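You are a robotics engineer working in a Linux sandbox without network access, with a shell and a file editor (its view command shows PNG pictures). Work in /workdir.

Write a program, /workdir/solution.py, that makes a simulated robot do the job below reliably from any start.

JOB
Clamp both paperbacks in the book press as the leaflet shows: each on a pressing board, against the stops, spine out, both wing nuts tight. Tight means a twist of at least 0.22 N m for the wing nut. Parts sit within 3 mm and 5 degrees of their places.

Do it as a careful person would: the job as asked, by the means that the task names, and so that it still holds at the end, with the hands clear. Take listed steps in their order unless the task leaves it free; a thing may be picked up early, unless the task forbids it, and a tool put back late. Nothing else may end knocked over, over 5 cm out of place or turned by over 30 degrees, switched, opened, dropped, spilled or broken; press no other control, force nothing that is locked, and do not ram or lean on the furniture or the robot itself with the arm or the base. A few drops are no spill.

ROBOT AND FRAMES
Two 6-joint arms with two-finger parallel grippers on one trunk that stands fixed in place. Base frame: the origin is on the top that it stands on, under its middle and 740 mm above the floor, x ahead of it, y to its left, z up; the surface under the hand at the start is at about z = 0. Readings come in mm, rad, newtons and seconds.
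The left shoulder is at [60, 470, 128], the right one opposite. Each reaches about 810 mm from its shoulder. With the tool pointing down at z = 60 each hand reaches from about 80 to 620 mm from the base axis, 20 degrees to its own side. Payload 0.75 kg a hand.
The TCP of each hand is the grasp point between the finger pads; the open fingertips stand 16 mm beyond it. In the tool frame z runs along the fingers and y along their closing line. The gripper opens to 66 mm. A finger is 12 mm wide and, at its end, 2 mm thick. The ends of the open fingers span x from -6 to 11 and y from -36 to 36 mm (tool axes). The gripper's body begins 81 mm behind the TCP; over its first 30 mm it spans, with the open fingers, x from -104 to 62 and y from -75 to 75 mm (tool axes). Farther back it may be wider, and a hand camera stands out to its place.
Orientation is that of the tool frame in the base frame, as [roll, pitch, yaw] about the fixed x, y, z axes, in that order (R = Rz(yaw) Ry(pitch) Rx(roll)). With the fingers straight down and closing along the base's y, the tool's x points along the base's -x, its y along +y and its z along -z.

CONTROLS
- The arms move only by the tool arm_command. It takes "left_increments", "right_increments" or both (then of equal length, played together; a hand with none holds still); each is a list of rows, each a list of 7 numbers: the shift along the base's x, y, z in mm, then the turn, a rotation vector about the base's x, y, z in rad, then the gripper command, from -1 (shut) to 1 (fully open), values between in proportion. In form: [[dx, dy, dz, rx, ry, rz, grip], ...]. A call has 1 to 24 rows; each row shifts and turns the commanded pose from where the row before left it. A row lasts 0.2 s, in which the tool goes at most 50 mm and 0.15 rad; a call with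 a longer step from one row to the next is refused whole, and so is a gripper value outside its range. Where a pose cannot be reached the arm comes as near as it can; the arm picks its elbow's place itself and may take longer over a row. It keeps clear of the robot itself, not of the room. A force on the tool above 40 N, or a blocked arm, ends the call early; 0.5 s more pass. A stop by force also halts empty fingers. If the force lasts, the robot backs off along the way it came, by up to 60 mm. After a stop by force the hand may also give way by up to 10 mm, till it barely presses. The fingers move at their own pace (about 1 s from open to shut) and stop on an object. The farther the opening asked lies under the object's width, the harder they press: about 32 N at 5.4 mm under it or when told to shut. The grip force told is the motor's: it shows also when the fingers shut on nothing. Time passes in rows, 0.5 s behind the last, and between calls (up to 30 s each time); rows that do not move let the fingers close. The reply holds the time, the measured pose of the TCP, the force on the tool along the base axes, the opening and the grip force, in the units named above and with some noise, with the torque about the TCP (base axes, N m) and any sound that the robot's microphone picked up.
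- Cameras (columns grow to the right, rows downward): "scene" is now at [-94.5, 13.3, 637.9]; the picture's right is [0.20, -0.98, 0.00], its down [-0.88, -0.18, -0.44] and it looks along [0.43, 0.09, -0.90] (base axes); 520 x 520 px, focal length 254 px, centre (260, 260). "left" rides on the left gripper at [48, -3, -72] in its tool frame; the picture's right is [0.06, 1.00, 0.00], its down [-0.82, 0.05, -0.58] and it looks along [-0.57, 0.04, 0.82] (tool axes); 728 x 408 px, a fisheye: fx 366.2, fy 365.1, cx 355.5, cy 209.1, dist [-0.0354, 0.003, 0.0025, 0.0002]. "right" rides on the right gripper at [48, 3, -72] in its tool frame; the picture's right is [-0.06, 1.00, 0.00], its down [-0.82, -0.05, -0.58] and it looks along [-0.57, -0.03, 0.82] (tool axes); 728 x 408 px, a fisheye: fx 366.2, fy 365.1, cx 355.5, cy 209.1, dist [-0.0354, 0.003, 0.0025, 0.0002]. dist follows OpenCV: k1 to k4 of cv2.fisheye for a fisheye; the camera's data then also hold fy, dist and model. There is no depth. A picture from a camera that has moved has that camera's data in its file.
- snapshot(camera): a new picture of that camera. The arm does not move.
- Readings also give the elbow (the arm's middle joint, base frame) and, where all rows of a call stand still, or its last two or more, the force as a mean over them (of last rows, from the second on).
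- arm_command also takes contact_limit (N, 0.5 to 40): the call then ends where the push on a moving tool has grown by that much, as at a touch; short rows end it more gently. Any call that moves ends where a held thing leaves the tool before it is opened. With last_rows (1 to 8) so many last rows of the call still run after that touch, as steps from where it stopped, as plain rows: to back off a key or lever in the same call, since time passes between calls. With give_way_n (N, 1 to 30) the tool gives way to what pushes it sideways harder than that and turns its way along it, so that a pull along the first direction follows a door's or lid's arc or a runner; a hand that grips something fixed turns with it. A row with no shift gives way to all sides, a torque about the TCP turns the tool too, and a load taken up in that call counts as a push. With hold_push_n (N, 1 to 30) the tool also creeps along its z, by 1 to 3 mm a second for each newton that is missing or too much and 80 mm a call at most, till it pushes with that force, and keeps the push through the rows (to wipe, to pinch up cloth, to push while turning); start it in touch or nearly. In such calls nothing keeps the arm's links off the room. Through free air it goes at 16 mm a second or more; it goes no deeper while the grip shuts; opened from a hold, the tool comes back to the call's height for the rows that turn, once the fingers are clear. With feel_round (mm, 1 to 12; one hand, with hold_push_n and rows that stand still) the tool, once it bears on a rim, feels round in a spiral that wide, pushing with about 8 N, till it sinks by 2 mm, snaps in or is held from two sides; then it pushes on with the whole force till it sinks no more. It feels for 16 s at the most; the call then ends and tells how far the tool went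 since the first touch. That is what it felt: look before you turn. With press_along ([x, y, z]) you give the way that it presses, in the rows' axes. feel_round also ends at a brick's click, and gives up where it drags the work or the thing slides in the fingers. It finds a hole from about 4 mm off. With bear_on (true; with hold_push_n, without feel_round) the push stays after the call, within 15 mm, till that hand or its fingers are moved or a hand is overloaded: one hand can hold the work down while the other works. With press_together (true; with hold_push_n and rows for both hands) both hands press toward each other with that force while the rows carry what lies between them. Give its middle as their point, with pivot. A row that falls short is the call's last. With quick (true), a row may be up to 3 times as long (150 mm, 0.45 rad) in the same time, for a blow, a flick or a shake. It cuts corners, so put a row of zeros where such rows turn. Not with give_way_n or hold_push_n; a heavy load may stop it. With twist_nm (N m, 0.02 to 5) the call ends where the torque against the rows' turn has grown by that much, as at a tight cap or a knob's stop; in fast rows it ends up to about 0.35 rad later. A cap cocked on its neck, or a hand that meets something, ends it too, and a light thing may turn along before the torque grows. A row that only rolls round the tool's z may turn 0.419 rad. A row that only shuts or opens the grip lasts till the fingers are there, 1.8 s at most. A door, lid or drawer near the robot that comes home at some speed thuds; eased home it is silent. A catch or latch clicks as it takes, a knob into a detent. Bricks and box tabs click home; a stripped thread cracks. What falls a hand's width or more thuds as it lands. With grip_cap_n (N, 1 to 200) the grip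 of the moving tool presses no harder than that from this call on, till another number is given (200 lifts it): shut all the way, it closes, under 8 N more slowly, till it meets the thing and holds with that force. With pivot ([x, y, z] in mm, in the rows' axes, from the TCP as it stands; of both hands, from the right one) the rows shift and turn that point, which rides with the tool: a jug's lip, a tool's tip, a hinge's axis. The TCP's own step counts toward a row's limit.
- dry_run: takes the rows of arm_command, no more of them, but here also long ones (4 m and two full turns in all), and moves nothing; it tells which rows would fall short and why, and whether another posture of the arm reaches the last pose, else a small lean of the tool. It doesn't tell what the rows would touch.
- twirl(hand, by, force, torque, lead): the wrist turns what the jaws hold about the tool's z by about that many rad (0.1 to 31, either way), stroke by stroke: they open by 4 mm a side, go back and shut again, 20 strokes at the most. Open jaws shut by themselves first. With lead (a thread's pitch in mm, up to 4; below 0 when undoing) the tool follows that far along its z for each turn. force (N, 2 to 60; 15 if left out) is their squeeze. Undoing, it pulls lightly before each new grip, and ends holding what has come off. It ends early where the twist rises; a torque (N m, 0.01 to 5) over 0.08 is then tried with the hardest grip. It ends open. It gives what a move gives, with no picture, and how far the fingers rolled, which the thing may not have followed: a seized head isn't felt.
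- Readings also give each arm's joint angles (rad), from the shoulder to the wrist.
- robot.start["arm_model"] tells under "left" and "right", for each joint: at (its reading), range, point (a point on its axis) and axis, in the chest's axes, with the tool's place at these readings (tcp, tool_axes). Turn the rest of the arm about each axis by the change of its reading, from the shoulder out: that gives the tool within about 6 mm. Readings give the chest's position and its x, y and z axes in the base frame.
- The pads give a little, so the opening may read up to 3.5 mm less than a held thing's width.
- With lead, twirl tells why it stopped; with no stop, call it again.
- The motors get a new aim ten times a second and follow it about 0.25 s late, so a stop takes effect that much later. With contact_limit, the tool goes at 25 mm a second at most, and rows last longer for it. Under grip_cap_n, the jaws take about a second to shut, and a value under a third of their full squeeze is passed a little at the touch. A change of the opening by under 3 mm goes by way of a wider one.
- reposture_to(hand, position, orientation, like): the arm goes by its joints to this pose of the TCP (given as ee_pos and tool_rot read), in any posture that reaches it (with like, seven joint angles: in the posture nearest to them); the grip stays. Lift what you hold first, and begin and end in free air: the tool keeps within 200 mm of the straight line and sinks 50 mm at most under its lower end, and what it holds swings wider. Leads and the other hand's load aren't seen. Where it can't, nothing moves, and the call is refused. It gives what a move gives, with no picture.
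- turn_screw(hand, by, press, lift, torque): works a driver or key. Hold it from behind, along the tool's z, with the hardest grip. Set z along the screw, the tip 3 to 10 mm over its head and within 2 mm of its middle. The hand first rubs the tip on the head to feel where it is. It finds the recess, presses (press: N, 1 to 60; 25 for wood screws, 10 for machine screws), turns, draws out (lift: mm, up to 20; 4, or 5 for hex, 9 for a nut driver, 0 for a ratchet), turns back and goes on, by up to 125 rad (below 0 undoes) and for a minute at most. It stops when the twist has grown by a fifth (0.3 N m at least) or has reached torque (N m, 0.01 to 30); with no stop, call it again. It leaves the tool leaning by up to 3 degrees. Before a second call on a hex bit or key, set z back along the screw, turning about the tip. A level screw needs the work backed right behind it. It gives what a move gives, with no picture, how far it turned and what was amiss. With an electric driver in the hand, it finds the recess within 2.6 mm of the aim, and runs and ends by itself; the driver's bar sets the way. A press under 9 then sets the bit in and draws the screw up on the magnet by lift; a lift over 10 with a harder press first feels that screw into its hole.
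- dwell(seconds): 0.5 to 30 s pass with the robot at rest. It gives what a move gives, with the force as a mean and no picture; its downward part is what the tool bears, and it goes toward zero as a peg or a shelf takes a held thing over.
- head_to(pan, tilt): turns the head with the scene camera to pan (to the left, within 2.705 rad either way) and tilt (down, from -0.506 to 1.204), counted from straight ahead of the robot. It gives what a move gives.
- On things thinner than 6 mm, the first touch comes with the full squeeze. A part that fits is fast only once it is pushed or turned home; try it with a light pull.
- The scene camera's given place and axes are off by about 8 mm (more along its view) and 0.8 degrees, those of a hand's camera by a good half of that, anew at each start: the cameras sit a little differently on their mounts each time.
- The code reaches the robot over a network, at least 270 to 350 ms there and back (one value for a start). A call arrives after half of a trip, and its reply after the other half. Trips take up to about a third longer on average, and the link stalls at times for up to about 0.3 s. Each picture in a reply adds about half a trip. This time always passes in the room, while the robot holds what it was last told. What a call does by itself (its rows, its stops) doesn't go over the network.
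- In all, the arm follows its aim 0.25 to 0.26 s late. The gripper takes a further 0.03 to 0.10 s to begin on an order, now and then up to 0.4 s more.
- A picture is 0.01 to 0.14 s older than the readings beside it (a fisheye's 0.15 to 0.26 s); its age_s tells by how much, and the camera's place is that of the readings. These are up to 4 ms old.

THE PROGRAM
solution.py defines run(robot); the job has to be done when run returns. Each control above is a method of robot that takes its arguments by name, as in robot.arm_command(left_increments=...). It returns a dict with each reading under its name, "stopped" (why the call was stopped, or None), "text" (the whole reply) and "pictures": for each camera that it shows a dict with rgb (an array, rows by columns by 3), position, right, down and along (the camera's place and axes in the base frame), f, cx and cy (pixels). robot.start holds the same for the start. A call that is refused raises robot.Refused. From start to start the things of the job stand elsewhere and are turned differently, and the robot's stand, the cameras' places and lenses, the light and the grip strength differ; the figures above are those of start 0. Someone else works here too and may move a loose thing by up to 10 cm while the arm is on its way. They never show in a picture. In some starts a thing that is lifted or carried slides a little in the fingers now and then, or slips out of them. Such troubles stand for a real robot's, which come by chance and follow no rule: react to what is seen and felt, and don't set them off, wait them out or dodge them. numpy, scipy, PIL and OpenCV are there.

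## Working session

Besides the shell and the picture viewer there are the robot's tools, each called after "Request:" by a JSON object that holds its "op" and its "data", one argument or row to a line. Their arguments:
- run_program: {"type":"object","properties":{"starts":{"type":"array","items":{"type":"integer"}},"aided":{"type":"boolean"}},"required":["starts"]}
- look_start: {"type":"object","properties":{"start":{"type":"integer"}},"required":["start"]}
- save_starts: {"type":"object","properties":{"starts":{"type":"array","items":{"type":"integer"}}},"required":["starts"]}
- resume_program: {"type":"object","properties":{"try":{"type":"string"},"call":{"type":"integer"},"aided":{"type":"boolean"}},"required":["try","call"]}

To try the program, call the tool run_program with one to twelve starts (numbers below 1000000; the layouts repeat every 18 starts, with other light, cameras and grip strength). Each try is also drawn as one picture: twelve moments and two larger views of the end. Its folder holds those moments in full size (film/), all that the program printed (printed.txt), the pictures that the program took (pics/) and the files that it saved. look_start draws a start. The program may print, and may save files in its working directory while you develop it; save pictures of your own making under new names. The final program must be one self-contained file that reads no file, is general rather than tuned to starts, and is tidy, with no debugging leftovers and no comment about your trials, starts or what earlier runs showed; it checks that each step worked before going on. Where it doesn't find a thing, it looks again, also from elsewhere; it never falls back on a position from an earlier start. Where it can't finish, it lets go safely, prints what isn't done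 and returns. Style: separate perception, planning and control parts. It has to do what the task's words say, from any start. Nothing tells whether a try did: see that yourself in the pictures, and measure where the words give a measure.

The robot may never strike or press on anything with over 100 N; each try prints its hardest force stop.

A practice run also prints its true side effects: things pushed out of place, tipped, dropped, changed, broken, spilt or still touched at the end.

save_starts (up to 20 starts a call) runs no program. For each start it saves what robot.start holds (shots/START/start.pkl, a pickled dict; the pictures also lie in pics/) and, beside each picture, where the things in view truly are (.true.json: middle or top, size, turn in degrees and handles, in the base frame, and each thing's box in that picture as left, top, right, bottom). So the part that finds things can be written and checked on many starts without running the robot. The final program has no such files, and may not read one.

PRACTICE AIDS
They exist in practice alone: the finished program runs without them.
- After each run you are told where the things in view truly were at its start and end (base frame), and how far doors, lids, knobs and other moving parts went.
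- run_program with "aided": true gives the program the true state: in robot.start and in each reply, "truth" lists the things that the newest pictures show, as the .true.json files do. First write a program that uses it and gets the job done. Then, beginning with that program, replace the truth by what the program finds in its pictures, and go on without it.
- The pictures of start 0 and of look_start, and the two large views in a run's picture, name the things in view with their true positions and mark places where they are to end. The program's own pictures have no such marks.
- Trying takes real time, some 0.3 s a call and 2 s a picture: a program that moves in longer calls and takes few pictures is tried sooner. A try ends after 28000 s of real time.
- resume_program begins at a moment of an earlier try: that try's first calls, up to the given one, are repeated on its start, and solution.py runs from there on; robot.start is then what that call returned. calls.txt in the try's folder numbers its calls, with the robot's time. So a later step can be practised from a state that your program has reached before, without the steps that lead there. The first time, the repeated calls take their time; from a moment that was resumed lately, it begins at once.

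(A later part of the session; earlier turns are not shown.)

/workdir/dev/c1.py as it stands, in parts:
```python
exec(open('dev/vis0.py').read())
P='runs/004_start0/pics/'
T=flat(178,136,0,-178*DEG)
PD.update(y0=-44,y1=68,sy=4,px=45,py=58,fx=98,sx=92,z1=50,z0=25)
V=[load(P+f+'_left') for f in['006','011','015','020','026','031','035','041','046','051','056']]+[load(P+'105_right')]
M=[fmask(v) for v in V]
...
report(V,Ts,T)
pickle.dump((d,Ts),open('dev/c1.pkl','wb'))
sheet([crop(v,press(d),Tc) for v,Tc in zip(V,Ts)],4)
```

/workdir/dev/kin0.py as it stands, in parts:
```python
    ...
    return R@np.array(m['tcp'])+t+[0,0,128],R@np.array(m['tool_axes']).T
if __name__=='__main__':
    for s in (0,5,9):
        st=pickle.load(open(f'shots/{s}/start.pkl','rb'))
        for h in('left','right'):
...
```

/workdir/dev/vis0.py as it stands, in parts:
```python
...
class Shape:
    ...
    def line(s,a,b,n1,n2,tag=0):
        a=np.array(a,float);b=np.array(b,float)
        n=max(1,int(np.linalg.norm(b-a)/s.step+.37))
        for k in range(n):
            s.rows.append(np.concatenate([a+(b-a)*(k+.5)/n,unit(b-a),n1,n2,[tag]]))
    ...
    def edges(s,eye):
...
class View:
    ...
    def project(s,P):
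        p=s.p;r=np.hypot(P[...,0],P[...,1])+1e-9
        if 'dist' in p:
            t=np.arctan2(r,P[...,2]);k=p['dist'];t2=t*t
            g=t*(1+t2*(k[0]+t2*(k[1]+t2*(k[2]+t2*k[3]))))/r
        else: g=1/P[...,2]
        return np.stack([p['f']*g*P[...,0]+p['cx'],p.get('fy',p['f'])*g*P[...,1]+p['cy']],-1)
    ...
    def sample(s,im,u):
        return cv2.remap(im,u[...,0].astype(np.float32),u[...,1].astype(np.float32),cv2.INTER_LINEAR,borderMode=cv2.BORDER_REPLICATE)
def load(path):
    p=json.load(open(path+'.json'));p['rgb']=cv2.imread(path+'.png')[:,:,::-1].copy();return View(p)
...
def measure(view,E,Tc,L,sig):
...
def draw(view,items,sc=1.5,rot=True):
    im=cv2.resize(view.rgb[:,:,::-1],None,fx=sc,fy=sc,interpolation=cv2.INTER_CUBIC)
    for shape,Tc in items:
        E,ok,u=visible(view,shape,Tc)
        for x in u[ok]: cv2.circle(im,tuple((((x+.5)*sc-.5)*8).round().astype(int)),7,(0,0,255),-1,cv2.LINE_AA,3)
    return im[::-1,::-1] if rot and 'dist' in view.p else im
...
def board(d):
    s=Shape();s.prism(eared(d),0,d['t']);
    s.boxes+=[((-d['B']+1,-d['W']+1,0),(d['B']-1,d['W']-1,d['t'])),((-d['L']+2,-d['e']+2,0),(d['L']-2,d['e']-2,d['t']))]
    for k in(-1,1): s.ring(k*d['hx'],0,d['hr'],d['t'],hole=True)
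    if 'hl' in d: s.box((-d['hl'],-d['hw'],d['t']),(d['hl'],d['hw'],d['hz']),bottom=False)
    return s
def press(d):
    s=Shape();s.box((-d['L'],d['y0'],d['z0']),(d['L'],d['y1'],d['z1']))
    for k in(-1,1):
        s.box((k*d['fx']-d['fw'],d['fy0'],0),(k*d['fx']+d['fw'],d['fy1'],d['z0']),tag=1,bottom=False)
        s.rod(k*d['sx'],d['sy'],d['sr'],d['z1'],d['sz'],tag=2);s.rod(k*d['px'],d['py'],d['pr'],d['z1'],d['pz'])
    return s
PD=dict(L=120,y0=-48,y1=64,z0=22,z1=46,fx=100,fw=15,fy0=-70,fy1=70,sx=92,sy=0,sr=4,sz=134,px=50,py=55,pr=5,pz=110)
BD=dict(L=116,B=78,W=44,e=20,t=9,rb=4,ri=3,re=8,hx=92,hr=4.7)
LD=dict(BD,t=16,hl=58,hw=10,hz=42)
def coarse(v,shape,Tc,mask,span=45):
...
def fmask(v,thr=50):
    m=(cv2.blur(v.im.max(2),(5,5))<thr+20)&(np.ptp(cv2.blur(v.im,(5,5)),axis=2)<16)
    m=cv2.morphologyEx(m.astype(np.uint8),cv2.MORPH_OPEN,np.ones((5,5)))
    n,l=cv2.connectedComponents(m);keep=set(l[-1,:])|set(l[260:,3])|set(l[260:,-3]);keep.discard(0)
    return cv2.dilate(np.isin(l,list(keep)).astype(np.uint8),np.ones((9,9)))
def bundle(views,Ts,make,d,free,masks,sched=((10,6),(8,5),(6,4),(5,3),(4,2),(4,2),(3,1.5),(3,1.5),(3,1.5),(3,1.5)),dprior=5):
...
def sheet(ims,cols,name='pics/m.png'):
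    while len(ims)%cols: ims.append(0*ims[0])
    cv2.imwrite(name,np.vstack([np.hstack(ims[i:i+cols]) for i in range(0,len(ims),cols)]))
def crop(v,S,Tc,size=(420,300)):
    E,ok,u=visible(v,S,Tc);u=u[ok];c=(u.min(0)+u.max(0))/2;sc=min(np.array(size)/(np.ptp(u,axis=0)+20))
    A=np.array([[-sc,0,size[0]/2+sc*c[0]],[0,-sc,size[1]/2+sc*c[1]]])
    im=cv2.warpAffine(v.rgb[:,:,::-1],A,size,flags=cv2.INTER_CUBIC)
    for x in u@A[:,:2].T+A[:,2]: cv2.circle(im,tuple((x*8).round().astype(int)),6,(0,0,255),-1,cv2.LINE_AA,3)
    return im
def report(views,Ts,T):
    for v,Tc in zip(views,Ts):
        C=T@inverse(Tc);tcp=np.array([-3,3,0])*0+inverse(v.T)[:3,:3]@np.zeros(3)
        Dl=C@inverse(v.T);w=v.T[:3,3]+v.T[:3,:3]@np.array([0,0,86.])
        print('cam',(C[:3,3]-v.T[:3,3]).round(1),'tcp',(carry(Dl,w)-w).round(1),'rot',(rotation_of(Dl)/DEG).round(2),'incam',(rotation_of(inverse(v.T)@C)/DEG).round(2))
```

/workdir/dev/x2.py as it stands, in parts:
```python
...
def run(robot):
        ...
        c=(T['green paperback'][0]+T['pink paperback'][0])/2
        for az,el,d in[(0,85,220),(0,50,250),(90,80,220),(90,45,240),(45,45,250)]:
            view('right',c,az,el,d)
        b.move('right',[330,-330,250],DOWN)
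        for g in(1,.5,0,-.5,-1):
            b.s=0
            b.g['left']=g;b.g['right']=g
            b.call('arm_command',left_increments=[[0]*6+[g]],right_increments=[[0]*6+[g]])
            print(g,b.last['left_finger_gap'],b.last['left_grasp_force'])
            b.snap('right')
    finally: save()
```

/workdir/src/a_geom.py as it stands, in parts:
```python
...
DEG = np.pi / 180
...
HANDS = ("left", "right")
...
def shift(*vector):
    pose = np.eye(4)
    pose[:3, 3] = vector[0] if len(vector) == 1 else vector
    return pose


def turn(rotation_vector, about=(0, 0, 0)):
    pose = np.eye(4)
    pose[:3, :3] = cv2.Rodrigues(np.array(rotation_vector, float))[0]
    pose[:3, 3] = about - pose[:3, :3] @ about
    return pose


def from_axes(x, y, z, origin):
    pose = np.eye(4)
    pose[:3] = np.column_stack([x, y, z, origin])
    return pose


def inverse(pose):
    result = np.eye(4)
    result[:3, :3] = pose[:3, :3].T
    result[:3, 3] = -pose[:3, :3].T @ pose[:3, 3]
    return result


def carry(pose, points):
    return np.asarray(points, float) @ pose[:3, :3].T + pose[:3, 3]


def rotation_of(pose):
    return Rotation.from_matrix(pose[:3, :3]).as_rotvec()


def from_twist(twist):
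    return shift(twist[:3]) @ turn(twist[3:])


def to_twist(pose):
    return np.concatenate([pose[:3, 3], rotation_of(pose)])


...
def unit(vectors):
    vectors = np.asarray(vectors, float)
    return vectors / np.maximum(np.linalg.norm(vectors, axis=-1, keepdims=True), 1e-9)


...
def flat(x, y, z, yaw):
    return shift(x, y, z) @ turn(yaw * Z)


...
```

View /workdir/pics/m.png

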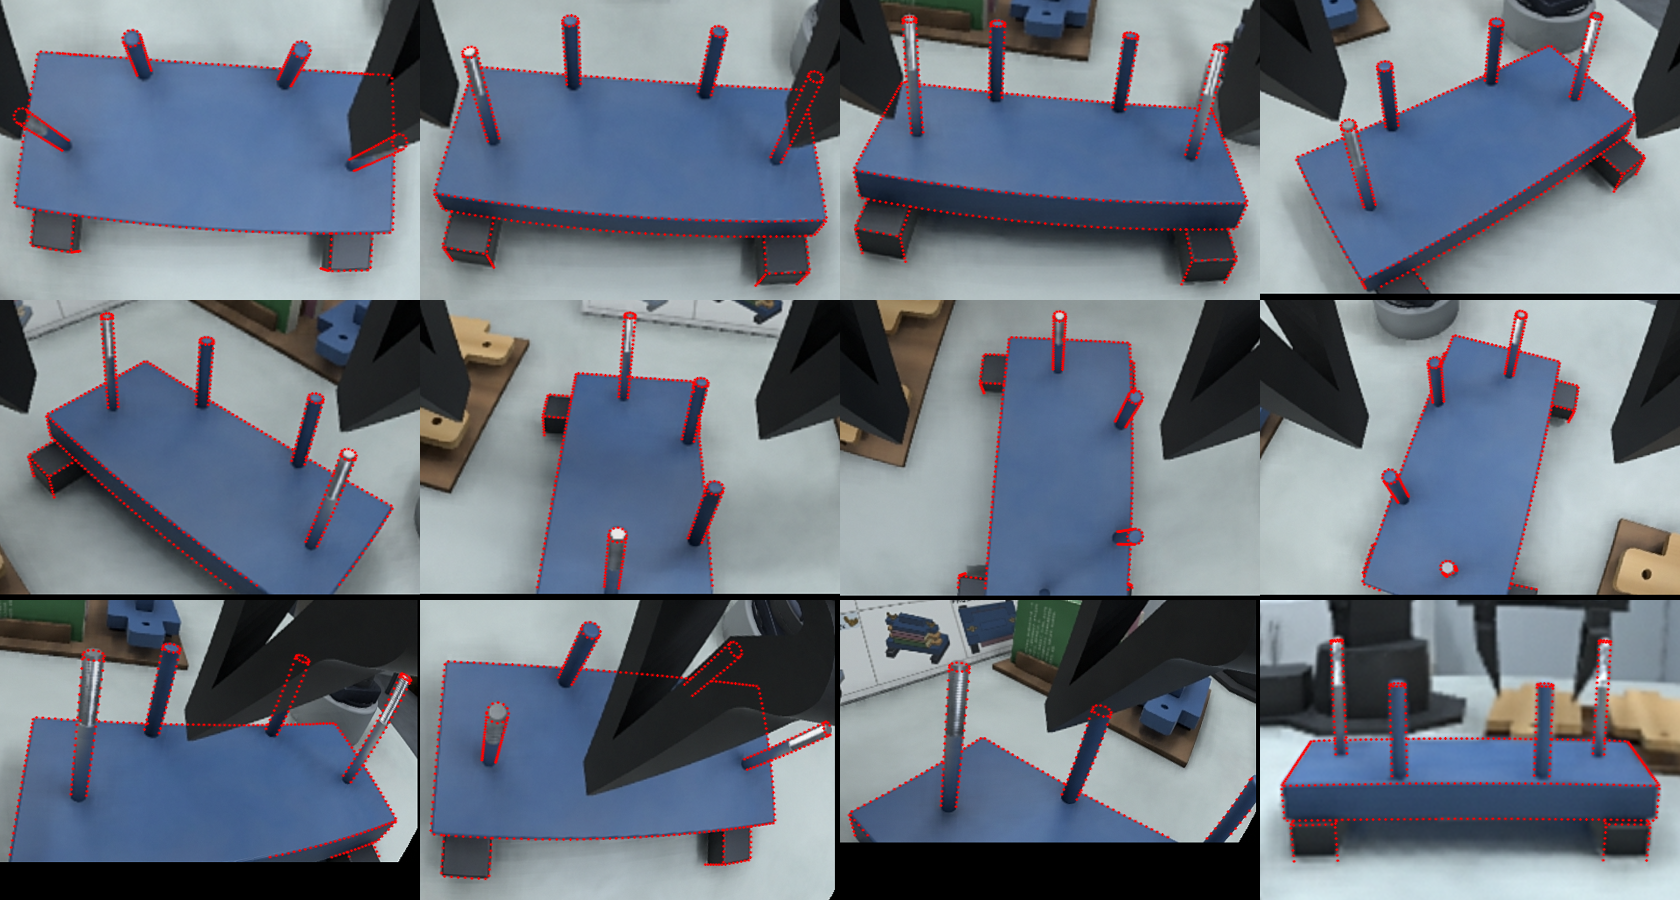

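```bash
cd /workdir; sed -i "s/d\['z0'\]),tag=1,bottom=False)/d['z0']),tag=1)/" dev/vis0.py; cat > dev/c2.py <<'E'
exec(open('dev/vis0.py').read())
P='runs/004_start0/pics/'
T=flat(178,136,0,-178*DEG)
d,Ts=pickle.load(open('dev/c1.pkl','rb'))
for k in('z0','z1','sz','pz'): d[k]-=5
d['sx']=90
Ts=[t@shift(0,0,5) for t in Ts]
N=[f+'_left' for f in['006','011','015','020','026','031','035','041','046','051','056']]+['105_right']
V=[load(P+f) for f in N];M=[fmask(v) for v in V]
free=[k for k in PD if k not in('sx','sy','z1')]
d,Ts=bundle(V,Ts,press,d,free,M,sched=((4,2),(4,2),(3,1.5),(3,1.5),(3,1.5)))
OUT={n:T@inverse(t) for n,t in zip(N,Ts)}
ims=[]
T=flat(237,388,22,-94*DEG)
N=[f+'_left' for f in['061','066','071','076','081','086']]
V=[load(P+f) for f in N];M=[fmask(v) for v in V]
BD['hx']=90
Ts=[coarse(v,board(BD),inverse(v.T)@T,m) for v,m in zip(V,M)]
d,Ts=bundle(V,Ts,board,BD,[k for k in BD if k not in('hx','t')],M)
d,Ts=bundle(V,Ts,board,d,[k for k in BD if k not in('hx','t')],M)
report(V,Ts,T);OUT.update({n:T@inverse(t) for n,t in zip(N,Ts)})
ims+=[crop(v,board(d),Tc) for v,Tc in zip(V,Ts)]
T=flat(201,-199,22,-93*DEG)
N=[f+'_right' for f in['090','095','100','105','110','152']]
V=[load(P+f) for f in N];M=[fmask(v) for v in V]
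LD.update(d,t=16)
Ts=[coarse(v,board(LD),inverse(v.T)@T,m) for v,m in zip(V,M)]
d,Ts=bundle(V,Ts,board,LD,[k for k in LD if k not in('hx','hz')],M)
d,Ts=bundle(V,Ts,board,d,[k for k in LD if k not in('hx','hz')],M)
report(V,Ts,T);OUT.update({n:T@inverse(t) for n,t in zip(N,Ts)})
ims+=[crop(v,board(d),Tc) for v,Tc in zip(V,Ts)]
sheet(ims,4)
pickle.dump(OUT,open('dev/c2.pkl','wb'))
E
time python3 dev/c2.py
```

```text
median |res| 0.24 inl 0.94
{'L': '119.69~0.05', 'y0': '-44.09~0.04', 'y1': '61.04~0.08', 'z0': '22.08~0.07', 'fx': '99.65~0.06', 'fw': '14.35~0.04', 'fy0': '-69.99~0.07', 'fy1': '68.94~0.12', 'sr': '3.90~0.01', 'sz': '128.79~0.10', 'px': '44.96~0.02', 'py': '51.23~0.05', 'pr': '4.79~0.02', 'pz': '107.16~0.10'}
median |res| 0.13 inl 0.99
{'L': '116.01~0.08', 'B': '76.02~0.05', 'W': '44.04~0.04', 'e': '20.03~0.03', 'rb': '4.10~0.14', 'ri': '3.20~0.14', 're': '8.08~0.18', 'hr': '4.73~0.03'}
median |res| 0.13 inl 0.99
{'L': '116.01~0.08', 'B': '76.02~0.05', 'W': '44.04~0.04', 'e': '20.03~0.03', 'rb': '4.09~0.14', 'ri': '3.20~0.14', 're': '8.08~0.18', 'hr': '4.73~0.03'}
cam [ 3.  -2.8  1.9] tcp [3.2 2.  2.2] rot [ 2.72 -0.23  2.07] incam [-0.42  3.2  -1.14]
cam [ 4.5 -3.8  4.1] tcp [ 5.7 -0.   5.9] rot [ 0.41 -1.53  2.81] incam [-1.63  2.39 -1.41]
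cam [ 0.4 -2.   4.9] tcp [2.7 0.  4.1] rot [ 1.38 -0.47  2.99] incam [ 1.31  1.71 -2.54]
cam [-4.7 -1.6  3.8] tcp [-4.6 -0.3  2.1] rot [1.35 2.32 1.96] incam [ 1.39  0.24 -3.  ]
cam [ 1.4 -6.9  3.4] tcp [ 4.8 -5.1  3.4] rot [ 1.1  -2.11  1.68] incam [ 0.98  2.34 -1.43]
cam [ 0.5 -4.2  3.6] tcp [ 2.  -2.6  2.6] rot [ 1.23 -0.01  1.8 ] incam [ 1.19  1.13 -1.43]
median |res| 0.18 inl 0.96
{'L': '116.03~0.09', 'B': '76.14~0.06', 'W': '43.87~0.04', 'e': '19.96~0.04', 't': '16.81~0.06', 'rb': '4.34~0.19', 'ri': '3.42~0.19', 're': '8.07~0.26', 'hr': '4.63~0.03', 'hl': '54.42~0.06', 'hw': '9.65~0.03'}
median |res| 0.19 inl 0.96
{'L': '116.03~0.09', 'B': '76.14~0.06', 'W': '43.87~0.04', 'e': '19.96~0.04', 't': '16.81~0.06', 'rb': '4.34~0.19', 'ri': '3.39~0.19', 're': '8.09~0.26', 'hr': '4.63~0.03', 'hl': '54.42~0.06', 'hw': '9.66~0.03'}
cam [-1.1  6.6 -3.8] tcp [ 0.   9.  -3.4] rot [ 0.63 -0.71  3.3 ] incam [-0.71  1.66 -2.92]
cam [-5.1  7.3 -3. ] tcp [-4.2 11.2 -1.9] rot [-0.88 -0.95  3.91] incam [-0.91  2.64 -3.03]
cam [-4.1 -0.  -3.9] tcp [-5.5  1.2 -3.3] rot [ 0.84 -0.53  3.67] incam [-0.87  0.99 -3.57]
cam [-4.4 -1.  -3.1] tcp [-5.7 -1.1 -3.3] rot [-0.23 -3.23  2.63] incam [ 0.18  0.86 -4.07]
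cam [-5.2  5.7 -0.8] tcp [-6.9  8.5  0.5] rot [-0.58 -1.92  3.58] incam [-0.92  2.15 -3.37]
cam [-6.1  0.4  0.5] tcp [-6.9 -0.  -0.2] rot [-0.59 -3.51  2.96] incam [ 0.56  0.55 -4.56]
real	0m23.272s
user	0m27.348s
sys	0m0.872s
```

View /workdir/pics/m.png

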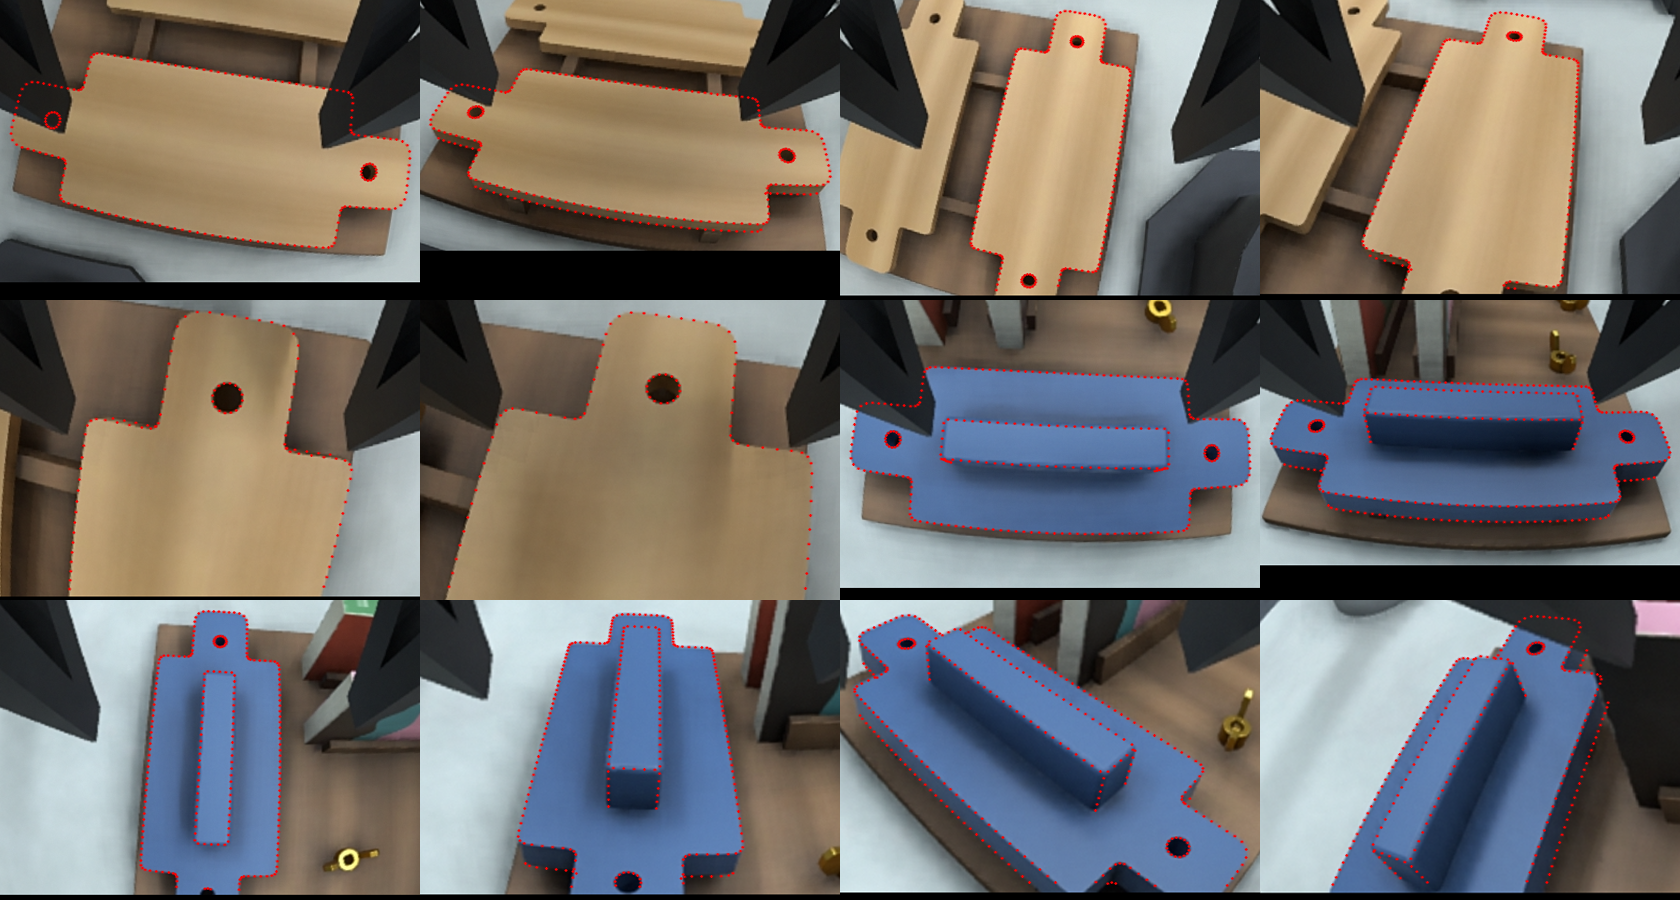

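```bash
cd /workdir; cat > dev/c3.py <<'E'
exec(open('dev/vis0.py').read())
from scipy.optimize import least_squares
OUT=pickle.load(open('dev/c2.pkl','rb'))
L=pickle.load(open('runs/004_start0/log.pkl','rb'))
st=pickle.load(open('shots/0/start.pkl','rb'))
def chain(m,q):
    T=np.eye(4);A=[];Pp=[]
    for a,p,q0,qi in zip(m['axis'],m['point'],m['at'],q):
        if not any(a): continue
        A.append(T[:3,:3]@unit(a));Pp.append(carry(T,p)+[0,0,128])
        T=T@turn(unit(a)*(qi-q0),np.array(p))
    return shift(0,0,128)@T@from_axes(*m['tool_axes'],m['tcp']),np.array(A),np.array(Pp)
D=[];last=None
import glob
for n,t,k,r,c in L:
    if n=='arm_command': last=r
    if n=='snapshot':
        h=k['camera'];p=r['pictures'][h]
        for nm,C in OUT.items():
            if nm.endswith(h) and np.allclose(json.load(open('runs/004_start0/pics/'+nm+'.json'))['position'],p['position'],atol=.01):
                Tt=shift(last[h+'_ee_pos']);Tt[:3,:3]=Rotation.from_euler('xyz',last[h+'_tool_rot']).as_matrix()
                D.append((nm,h,np.array(last[h+'_joint angles']),Tt,View(p).T,C))
for nm,h,q,Tt,Cr,C in D:
    mount=inverse(Tt)@Cr
    Ttrue=C@inverse(mount)
    F,A,Pp=chain(st['arm_model'][h],q)
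    J=np.vstack([np.cross(A,F[:3,3]-Pp).T,A.T])
    e=np.r_[Ttrue[:3,3]-Tt[:3,3],rotation_of(Ttrue@inverse(Tt))]
    print(nm,'mount',mount[:3,3].round(1),'q',q[[0,1,3,4,5,6]].round(2),'tool',to_twist(inverse(Tt)@Ttrue)[:3].round(1),(to_twist(inverse(Tt)@Ttrue)[3:]/DEG).round(1),'dq',(np.linalg.solve(J,e)/DEG).round(1))
E
python3 dev/c3.py
```

```text
006_left mount [ 48.3  -2.  -71.2] q [ 1.24  0.1   1.32 -0.05  1.95 -0.33] tool [-1.   2.4 -0.2] [-1.3  0.3 -3. ] dq [ 0.4  0.3 -0.3 -1.4 -0.1  2.8]
011_left mount [ 48.5  -2.2 -71.1] q [ 0.97 -0.45  1.92  0.14  1.52 -0.59] tool [1.8 3.  0.6] [-0.8  0.7 -2.1] dq [ 0.   0.1 -0.  -1.   0.   2.2]
015_left mount [ 48.4  -2.3 -71.6] q [ 0.44 -0.76  2.35  0.53  1.36 -1.2 ] tool [ 2.4 -0.2  1.2] [ 0.7  1.6 -1.8] dq [ 0.9  0.8 -0.5 -1.4  0.5  2.7]
020_left mount [ 48.4  -2.5 -71.1] q [ 0.67 -0.17  1.72  0.31  1.62 -1.58] tool [ 2.1 -0.9  1.4] [ 1.2  1.2 -2.2] dq [ 0.4  0.6 -0.4 -1.2  0.9  2.5]
026_left mount [ 47.9  -1.8 -71. ] q [ 1.69 -0.64  2.14 -0.27  1.36  0.83] tool [-5.4  4.  -0.9] [-0.8 -1.7 -2.2] dq [-0.  -0.3  0.1 -1.8 -0.4  2.5]
031_left mount [ 46.9  -2.2 -70.8] q [ 1.78 -0.07  1.62 -0.31  1.65  1.76] tool [-6.8 -0.8 -1.4] [ 0.5 -2.3 -2.7] dq [ 0.3 -0.1 -0.1 -2.3  0.2  2.8]
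035_left mount [ 46.9  -2.5 -71.3] q [1.17 0.   1.45 0.2  1.76 1.2 ] tool [-5.3  1.4  0.1] [-1.1 -2.  -2.5] dq [ 0.4  0.3 -0.4 -2.3  0.4  2.5]
041_left mount [ 48.3  -3.3 -70.6] q [ 1.11  0.08  1.36 -0.04  1.75 -1.86] tool [ 1.  -1.4  0.5] [ 1.1  0.7 -2.5] dq [ 0.3  0.3 -0.3 -1.   0.8  2.6]
046_left mount [ 48.4  -2.1 -71.8] q [ 0.75 -0.14  2.06  0.41  0.95 -1.02] tool [-0.8 -1.3  2.9] [ 0.6  1.  -1. ] dq [ 0.6  0.8 -0.7 -0.7  0.7  1.9]
051_left mount [ 48.1  -2.  -70.5] q [ 1.02  0.22  1.48 -0.11  1.67 -0.54] tool [-2.4  2.  -0.5] [-1.1  0.6 -2.2] dq [ 0.5  0.6 -0.8 -1.1  0.2  2.6]
056_left mount [ 47.7  -1.9 -71.2] q [ 1.1  -0.26  2.24 -0.23  0.66  0.45] tool [-3.9 -1.3  1. ] [-0.5 -0.5 -0.9] dq [ 0.5  0.6 -0.6 -1.5 -0.1  2.5]
061_left mount [ 46.8  -2.2 -71.2] q [ 0.32 -0.31  2.18  0.12  1.55  0.31] tool [-2.5  1.8 -3. ] [-2.  -0.3 -2.8] dq [ 0.9  0.6 -1.  -1.7  0.7  3.7]
066_left mount [ 47.   -2.3 -70.9] q [ 0.98 -0.92  2.6  -0.25  1.29  1.02] tool [-7.3 -0.2 -3.8] [-1.2 -1.6 -2.5] dq [ 1.2  1.  -1.1 -2.2  0.7  4.3]
071_left mount [ 48.6  -2.1 -70.7] q [ 0.55 -0.5   2.12 -0.16  1.65 -1.02] tool [ 0.8  2.6 -4.1] [ 0.1  1.3 -3.1] dq [ 0.6  1.  -1.3 -1.   1.2  3.5]
076_left mount [ 48.5  -2.  -71.1] q [-0.3  -0.54  2.36  0.29  1.44 -1.92] tool [-0.9 -4.7 -1.9] [ 1.6  1.3 -2.6] dq [ 1.4 -0.3 -0.5 -1.6  1.4  4.4]
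081_left mount [ 47.8  -2.1 -70.7] q [ 1.01  0.06  2.13 -0.25  1.41 -0.45] tool [-2.9  4.6 -5.6] [-1.   1.  -2.5] dq [ 0.6  1.1 -1.8 -1.1  1.3  3.1]
086_left mount [ 48.4  -2.3 -71. ] q [ 0.72 -0.25  2.41  0.02  0.99 -0.87] tool [-2.7  2.  -2.6] [-0.   1.2 -1.8] dq [ 1.   0.8 -1.4 -1.1  1.3  3.4]
090_right mount [ 48.3   3.2 -71.7] q [ 0.92 -0.04  1.86  0.24  1.5   0.89] tool [-1.   9.   3.3] [ 0.4 -0.7 -3.3] dq [ 1.4  1.4 -1.  -0.5 -0.8 -2.1]
095_right mount [ 47.8   3.3 -72. ] q [ 1.51 -0.24  2.14 -0.33  1.24  1.61] tool [ 4.5 11.1  0.6] [-0.4 -0.9 -4. ] dq [ 1.7  2.  -1.3 -1.1 -0.4 -1.9]
100_right mount [ 47.5   3.5 -72.3] q [ 1.13 -0.1   1.72 -0.08  1.71 -0.45] tool [-2.   5.3  3.1] [ 1.3 -0.8 -3.5] dq [ 1.4 -1.   1.6 -0.5 -1.8 -2.1]
105_right mount [ 47.    3.5 -71.9] q [ 0.44 -0.66  2.44  0.48  1.18 -1.27] tool [2.4 5.5 2.5] [ 1.6  0.3 -3.8] dq [ 1.7 -2.2  1.7 -1.1 -1.8 -1.7]
110_right mount [ 47.7   3.6 -72.4] q [ 1.43 -0.69  2.43 -0.26  1.09  0.72] tool [-1.3 10.8  0.1] [ 0.2 -0.9 -4. ] dq [ 3.9  1.3 -0.5 -2.3 -0.3  0.9]
152_right mount [ 47.1   3.7 -71.8] q [ 0.47 -0.09  1.87  0.38  1.22 -1.21] tool [0.1 6.7 0.3] [ 2.1  0.7 -4. ] dq [ 1.5 -2.2  2.2 -1.7 -2.3 -2.1]
```

```bash
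cd /workdir; cat >> dev/c3.py <<'E'
print('-----')
def obj(nm): 
    k=int(nm[:3]);return 0 if k<60 or k==105 else 1 if k<88 else 2
CEN=[np.array([178,136,0]),np.array([237,388,0]),np.array([201,-199,0])]
for hand in HANDS:
  DD=[d for d in D if d[1]==hand]
  # given mount: const in tool + const in base?
  A=np.vstack([np.c_[d[3][:3,:3],np.eye(3)] for d in DD]);b=np.concatenate([d[4][:3,3]-d[3][:3,3] for d in DD])
  x=np.linalg.lstsq(A,b,rcond=None)[0];print('given',x.round(2),np.std(A@x-b).round(2))
  print((np.array([rotation_of(inverse(inverse(DD[0][3])@DD[0][4])@inverse(d[3])@d[4]) for d in DD])/DEG).std(0).round(2))
  M0=inverse(DD[0][3])@DD[0][4]
  for mode in('off','grav'):
    def res(x):
        out=[]
        for nm,h,q,Tt,Cr,C in DD:
            F,A,Pp=chain(st['arm_model'][h],q)
            dq=x[:6]*DEG
            if mode=='grav':
                tau=np.array([np.cross(F[:3,3]-100*F[:3,2]-Pp[i],-Z)@A[i] for i in range(6)])/400
                dq=dq+x[24:30]*DEG*tau
            q2=q.copy();q2[[0,1,3,4,5,6]]+=dq
            Tp=chain(st['arm_model'][h],q2)[0]@inverse(F)@Tt@M0@from_twist(np.r_[x[6:9],x[9:12]*DEG])
            o=x[12+4*obj(nm):16+4*obj(nm)];Ct=shift(o[0],o[1],o[3])@turn(o[2]*DEG*Z,CEN[obj(nm)])@C
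            e=to_twist(inverse(Tp)@Ct);out+=[*e[:3],*(e[3:]/DEG*4)]
        return np.r_[out,x[:6]/3,x[6:9]/4,x[9:12]/.5,x[12:24]/.4,x[24:]/3]
    r=least_squares(res,np.zeros(30))
    e=r.fun[:6*len(DD)].reshape(-1,6)/[1,1,1,4,4,4]
    print(hand,mode,'dq',r.x[:6].round(2),'mount',r.x[6:12].round(2),'grav',r.x[24:].round(2),'rms',e.std(0).round(2))
    if mode=='grav': print(e.round(1))
E
python3 dev/c3.py | sed -n '/-----/,$p'
```

```text
-----
given [ 47.62  -2.88 -71.37   0.74   0.68  -0.38] 0.16
[0.05 0.05 0.03]
left off dq [ 0.44  0.42 -0.73 -1.83  0.96  2.93] mount [-1.44  1.17  1.97 -0.5  -0.32 -0.28] grav [0. 0. 0. 0. 0. 0.] rms [0.73 1.23 0.49 0.22 0.14 0.15]
left grav dq [ 0.42  0.37 -1.72 -1.82  0.98  2.95] mount [-1.58  1.14  2.18 -0.51 -0.32 -0.28] grav [-0.    0.07  1.34  0.83 -1.11 -0.  ] rms [0.77 1.02 0.54 0.24 0.15 0.16]
[[ 0.7 -0.3  0.1 -0.3  0.1  0. ]
 [ 0.1 -2.3 -0.4 -0.4  0.1 -0. ]
 [-0.6 -0.6  0.6  0.2  0.   0.1]
 [ 0.2 -1.2  0.7 -0.1 -0.1  0.1]
 [ 1.5 -0.8 -0.5 -0.3 -0.  -0.4]
 [ 0.1  1.2  0.5  0.1 -0.1 -0.3]
 [ 0.   0.3 -0.4 -0.  -0.  -0. ]
 [ 0.  -1.3  0.4 -0.3  0.3  0.2]
 [-0.5 -0.5  0.3 -0.1 -0.2  0. ]
 [ 0.3  0.3  1.  -0.2 -0.1  0.1]
 [-1.   0.  -0.6  0.  -0.  -0. ]
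 [-0.8  0.3 -0.4  0.2  0.3  0.2]
 [-0.7  0.9 -0.9  0.1  0.2  0.1]
 [ 1.8  0.4 -0.5  0.  -0.2 -0.1]
 [-0.9  0.8  0.6  0.3 -0.  -0.1]
 [ 0.2  1.9 -0.   0.5 -0.2  0.1]
 [-0.5  0.9 -0.2  0.3 -0.2 -0.1]]
given [ 47.53   3.   -71.42  -0.6    0.22   0.65] 0.11
[0.01 0.03 0.04]
right off dq [ 0.67 -0.04  0.39 -0.62 -1.38 -3.27] mount [ 7.36  0.01 -0.56  0.06 -0.44 -0.54] grav [0. 0. 0. 0. 0. 0.] rms [0.77 1.67 0.77 0.31 0.15 0.25]
right grav dq [ 0.66  0.59  3.17 -0.63 -1.46 -3.24] mount [ 7.57  0.02 -1.    0.05 -0.4  -0.51] grav [-0.   -0.87 -3.69 -0.07  1.35  0.  ] rms [0.85 1.15 0.63 0.33 0.13 0.2 ]
[[ 0.3  0.9  0.9  0.4 -0.1  0.2]
 [ 0.4 -1.5 -0.9 -0.5 -0.  -0.1]
 [-1.5 -1.3  0.5 -0.2  0.3  0.2]
 [ 0.1 -0.3  0.3 -0.2 -0.1 -0.1]
 [-0.2  0.4 -0.7  0.1 -0.   0. ]
 [ 1.3  1.8 -0.1  0.4 -0.1 -0.4]]
```

```bash
cd /workdir; cat > dev/c4.py <<'E'
exec(open('dev/vis0.py').read())
def tcp(r,h):
    T=shift(r[h+'_ee_pos']);T[:3,:3]=Rotation.from_euler('xyz',r[h+'_tool_rot']).as_matrix();return T
S=[pickle.load(open(f'shots/{s}/start.pkl','rb')) for s in range(18)]
for h in HANDS:
    M=np.array([to_twist(inverse(tcp(s,h))@View(s['pictures'][h]).T) for s in S]);print(h,M.mean(0).round(4),M.std(0).round(4))
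def finger(d,gap):
    s=Shape(2.)
    for k in(-1,1):
        P=lambda x,y,z:(x,k*(gap/2+y),z)
        for a,b in[(P(d['ax'],0,d['az']),P(d['bx'],0,d['az'])),(P(d['bx'],0,d['az']),P(d['cx'],0,-45)),(P(d['ax'],d['ay'],d['az']),P(d['dx'],d['dy'],-20)),
                   (P(d['kx'],0,d['kz']),P(d['wx'],0,-18)),(P(d['kx'],0,d['kz']),P(d['lx'],0,d['lz']))]:
            s.line(a,b,X,-Z)
    return s
if __name__=='__main__':
    ims=[]
    for si,h,k in[(0,'right',1),(0,'right',-1),(3,'left',1),(3,'left',-1)]:
        s=S[si];v=View(s['pictures'][h]);Tc=inverse(v.T)@tcp(s,h)
        x,z=np.meshgrid(np.arange(-40,40,.2),np.arange(-70,25,.2))
        im=v.sample(v.im,v.project(carry(Tc,np.stack([x,0*x+33*k,z],-1))))[:,:,::-1]
        im=np.ascontiguousarray((255*(im/255)**.5).astype(np.uint8))
        for a in range(-40,40,10): cv2.line(im,((a+40)*5,0),((a+40)*5,8),(0,0,255));cv2.putText(im,str(a),((a+40)*5,20),0,.35,(0,0,255))
        for a in range(-60,25,10): cv2.line(im,(0,(a+70)*5),(8,(a+70)*5),(0,0,255));cv2.putText(im,str(a),(10,(a+70)*5),0,.35,(0,0,255))
        ims.append(im)
    sheet(ims,4)
E
python3 dev/c4.py
```

```text
left [ 47.3139  -2.8149 -71.1167  -0.4901  -0.4617   1.4598] [0.5275 0.6972 0.1623 0.0012 0.001  0.0008]
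right [ 47.6325   2.905  -72.0677  -0.4691  -0.498    1.5748] [0.5823 0.4428 0.1785 0.0008 0.0011 0.0009]
```

View /workdir/pics/m.png

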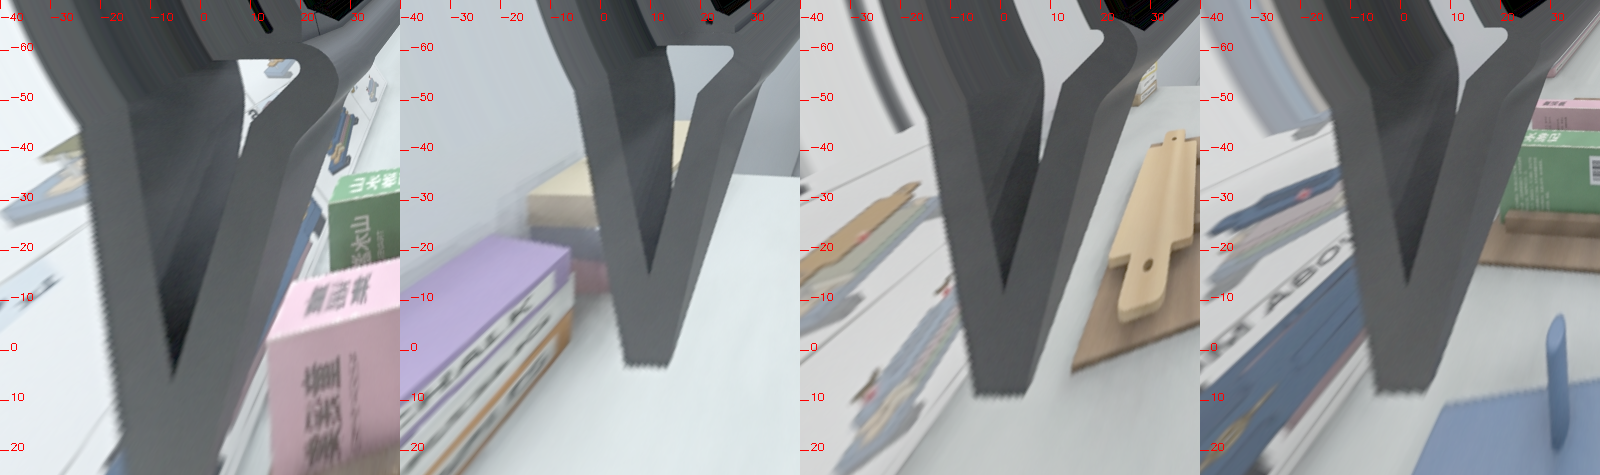

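```bash
cd /workdir; cat > dev/c5.py <<'E'
exec(open('dev/c4.py').read().split("def finger")[0])
from scipy.optimize import least_squares
MOUNT={h:from_twist(np.array([to_twist(inverse(tcp(s,h))@View(s['pictures'][h]).T) for s in S]).mean(0)) for h in HANDS}
def finger(d,gap):
    s=Shape(2.)
    for k in(-1,1):
        P=lambda x,y,z:(x,k*(gap/2+y),z)
        for a,b in[(P(d['ax'],d['ty'],d['az']),P(d['bx'],d['ty'],d['az'])),(P(d['bx'],d['ty'],d['az']),P(d['cx'],d['cy'],-45)),(P(d['ax'],d['ay'],d['az']),P(d['dx'],d['dy'],-25)),
                   (P(d['kx'],d['ky'],d['kz']),P(d['wx'],d['ky'],-38)),(P(d['kx'],d['ky'],d['kz']),P(d['lx'],d['ky'],d['lz']))]:
            a=np.array(a);b=np.array(b);s.step=np.linalg.norm(b-a)/8;s.line(a+.08*(b-a),b-.08*(b-a),X,-Z)
    return s
d=dict(ax=5,bx=-5,az=10,ty=0,ay=1,cx=-14,cy=1,dx=13,dy=7,kx=12,ky=1,kz=-52,wx=9,lx=19,lz=-60)
V=[];G=[];Hs=[];ID=[]
for i,s in enumerate(S):
    for h in HANDS: V.append(View(s['pictures'][h]));G.append(s[h+'_finger_gap']);Hs.append(h);ID.append(len(ID))
for f,g in(('160',66),('162',50.2),('164',32.7),('167',16.)):
    V.append(load('runs/004_start0/pics/'+f+'_right'));G.append(g);Hs.append('right');ID.append(1)
def init(v,h,g):
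    F=finger(d,g);E=F.edges(X*0);best=(-1e9,0);im=cv2.GaussianBlur(np.minimum(v.im.mean(2),90),(0,0),1.5)
    gr=np.hypot(cv2.Sobel(im,cv2.CV_32F,1,0),cv2.Sobel(im,cv2.CV_32F,0,1));gr=cv2.GaussianBlur(gr,(0,0),2)
    g=np.array(list(itertools.product(np.arange(-8,8.1,.7),repeat=3)))
    u=v.project(carry(inverse(MOUNT[h]),E[None,:,:3]+g[:,None])).round().astype(int)
    sc=gr[u[...,1].clip(0,407),u[...,0].clip(0,727)].mean(1)
    return g[sc.argmax()]
x=np.zeros((36,6))
for i in range(36): x[i,:3]=init(V[i],Hs[i],G[i])
free=list(d)
for L,sig in((10,6),(8,5),(6,4),(5,3),(4,2),(4,2),(3,1.5),(3,1.5),(3,1.5),(3,1.5)):
    nf=len(free);N=nf+36*6;rows=[];rs=[];ws=[]
    for v,g,h,i in zip(V,G,Hs,ID):
        Tc=inverse(MOUNT[h])@from_twist(x[i]);E=finger(d,g).edges(X*0);u=v.project(carry(Tc,E[:,:3]));ok=(u[:,1]<403)&(u[:,0]>4)&(u[:,0]<722)
        if g<60: ok&=np.arange(80)%40<24
        u,n,off,w=measure(v,E[ok],Tc,L,sig)
        J=np.zeros((ok.sum(),N));J[:,nf+6*i:nf+6*i+6]=jac(v,E[ok,:3],Tc,n)
        for k,nm in enumerate(free): J[:,k]=((v.project(carry(Tc,finger({**d,nm:d[nm]+1e-3},g).edges(X*0)[ok,:3]))-u)*n).sum(1)/1e-3
        rows.append(J);rs.append(off);ws.append(w*(4 if g<60 else 1))
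    J=np.vstack(rows);r=np.concatenate(rs);w=np.concatenate(ws);y=np.zeros(N)
    pr=np.array([1/25]*nf+([1/9.]*3+[1/(.4*DEG)**2]*3)*36);x0=np.r_[np.zeros(nf),x.ravel()]
    for _ in range(5):
        e=r-J@y;W=w/(1+(e/(sig*.5))**2)**2;H=J.T@(J*W[:,None])+np.diag(pr);y=np.linalg.solve(H,J.T@(W*r)-pr*x0)
    for k,nm in enumerate(free): d[nm]+=y[k]
    x+=y[nf:].reshape(36,6)
print(np.median(abs(e)),(abs(e)<1).mean());print({k:round(float(v),2) for k,v in d.items()})
print((x*[1,1,1,1/DEG,1/DEG,1/DEG]).round(1)[:8]);print('mean',x.mean(0).round(3),'sd',(x.std(0)*[1,1,1,1/DEG,1/DEG,1/DEG]).round(2), abs(x).max(0).round(3))
pickle.dump((d,x,MOUNT),open('dev/c5.pkl','wb'))
sheet([draw(V[j],[(finger(d,G[j]),inverse(MOUNT[Hs[j]])@from_twist(x[ID[j]]))],1)[:300] for j in(0,7,38,39)],2)
E
time python3 dev/c5.py
```

```text
left [ 47.3139  -2.8149 -71.1167  -0.4901  -0.4617   1.4598] [0.5275 0.6972 0.1623 0.0012 0.001  0.0008]
right [ 47.6325   2.905  -72.0677  -0.4691  -0.498    1.5748] [0.5823 0.4428 0.1785 0.0008 0.0011 0.0009]Traceback (most recent call last):
  File "/workdir/dev/c5.py", line 32, in <module>
    if g<60: ok&=np.arange(80)%40<24
             ^^^^^^^^^^^^^^^^^^^^^^^
ValueError: operands could not be broadcast together with shapes (70,) (80,) (70,) 

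real	0m9.275s
user	0m7.218s
sys	0m2.221s
```

View /workdir/pics/m.png

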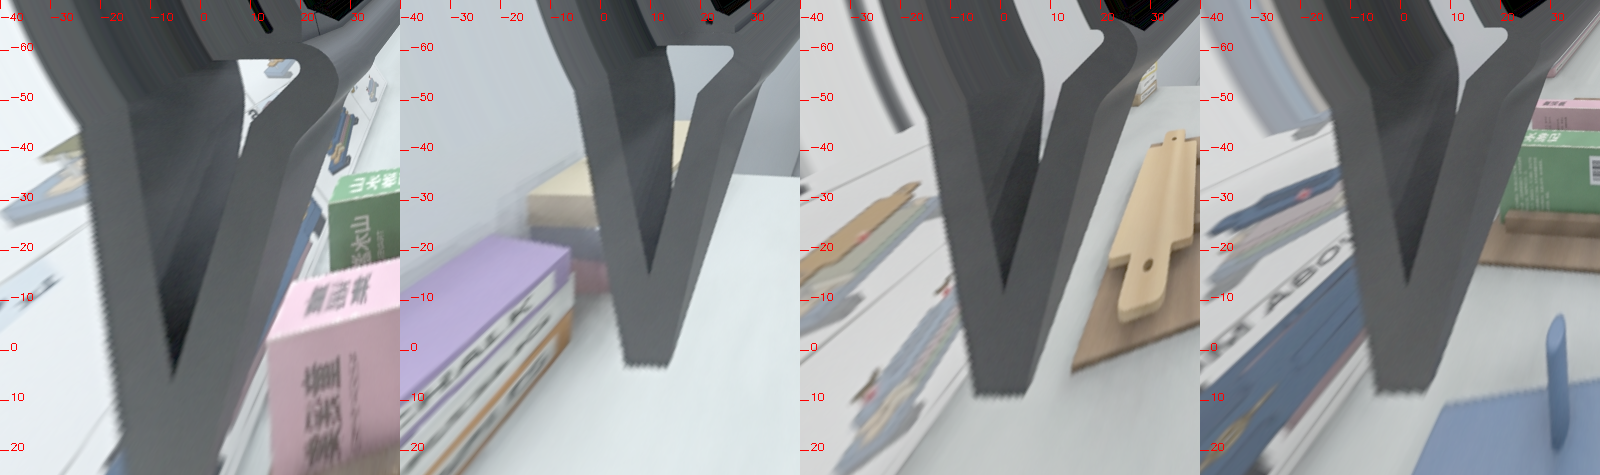

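```bash
cd /workdir; sed -i 's/np.arange(80)%40<24/np.arange(70)%35<21/' dev/c5.py; time python3 dev/c5.py
```

```text
left [ 47.3139  -2.8149 -71.1167  -0.4901  -0.4617   1.4598] [0.5275 0.6972 0.1623 0.0012 0.001  0.0008]
right [ 47.6325   2.905  -72.0677  -0.4691  -0.498    1.5748] [0.5823 0.4428 0.1785 0.0008 0.0011 0.0009]
0.2508773169247362 0.83674228337672
{'ax': 7.54, 'bx': -2.51, 'az': 17.1, 'ty': 0.69, 'ay': 5.77, 'cx': -25.1, 'cy': 6.92, 'dx': 15.36, 'dy': 3.91, 'kx': 9.45, 'ky': 6.87, 'kz': -43.65, 'wx': 7.96, 'lx': 22.48, 'lz': -57.09}
[[ 2.   0.8  2.3 -0.2  0.3 -0. ]
 [-1.8 -6.   0.6 -0.4 -0.   0.6]
 [ 1.3 -6.2 -5.4 -0.   0.2 -0.1]
 [ 1.8  2.3  3.4 -0.1 -0.1  0.3]
 [-1.  -2.1  1.6  0.3  0.  -0.2]
 [ 2.4  4.4  3.4  0.1  0.1 -0. ]
 [-4.6  0.9 -6.2  0.1  0.1 -0.2]
 [-5.1 -3.1  0.1  0.4 -0.1  0.1]]
mean [ 0.    -0.404  0.     0.     0.     0.001] sd [3.65 2.88 4.12 0.22 0.16 0.2 ] [9.263e+00 6.221e+00 8.576e+00 8.000e-03 5.000e-03 1.000e-02]
real	0m18.807s
user	0m17.618s
sys	0m2.689s
```

View /workdir/pics/m.png

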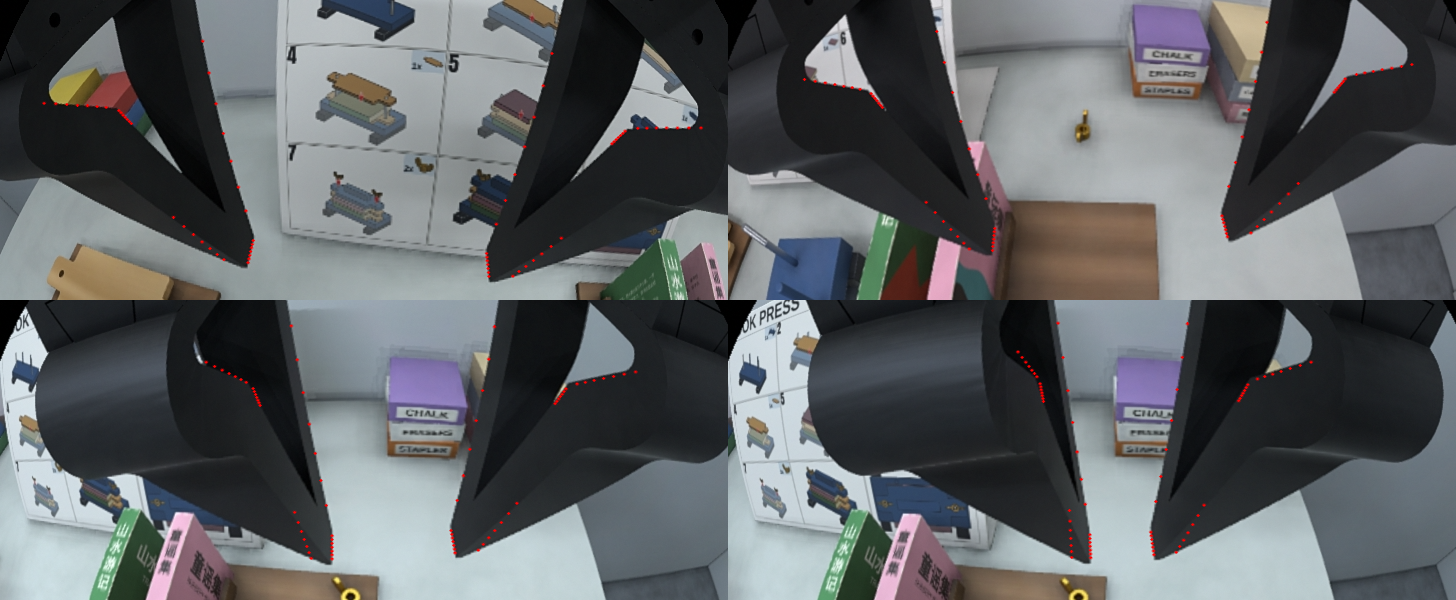

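```bash
cd /workdir; cat > dev/c6.py <<'E'
exec(open('dev/vis0.py').read())
from scipy.optimize import least_squares
d,x,M=pickle.load(open('dev/c5.pkl','rb'))
v=load('runs/004_start0/pics/119_right');Tc=inverse(M['right'])@from_twist(x[1])
for obs in ([(66,-1,25,245),(66,1,655,228),(32.7,-1,75,248),(32.7,1,590,234)],[(66,-1,216,155),(66,1,458,143),(32.7,-1,271,151),(32.7,1,397,144)],[(66,1,710,222),(32.7,-1,30,245),(32.7,1,640,229)]):
    r=least_squares(lambda p:np.concatenate([v.project(carry(Tc,[p[0],k*(g/2+p[1]),p[2]]))-[a,b] for g,k,a,b in obs]),[10,10,-20]);print(r.x,r.fun.round(1))
E
python3 dev/c6.py
```

```text
[ 18.06727621  25.85172162 -36.61256613] [ 2.3  1.1  2.9 -0.8 -0.4 -0.1 -1.2 -0.2]
[ 7.3936657   1.14546156 17.15806462] [-0.1  0.  -1.2  0.2 -0.9 -0.4  0.2  0.3]
[ 25.25294468  27.35056687 -44.80868087] [-3.9 -0.3 -3.7  0.8  0.2 -0.2]
```

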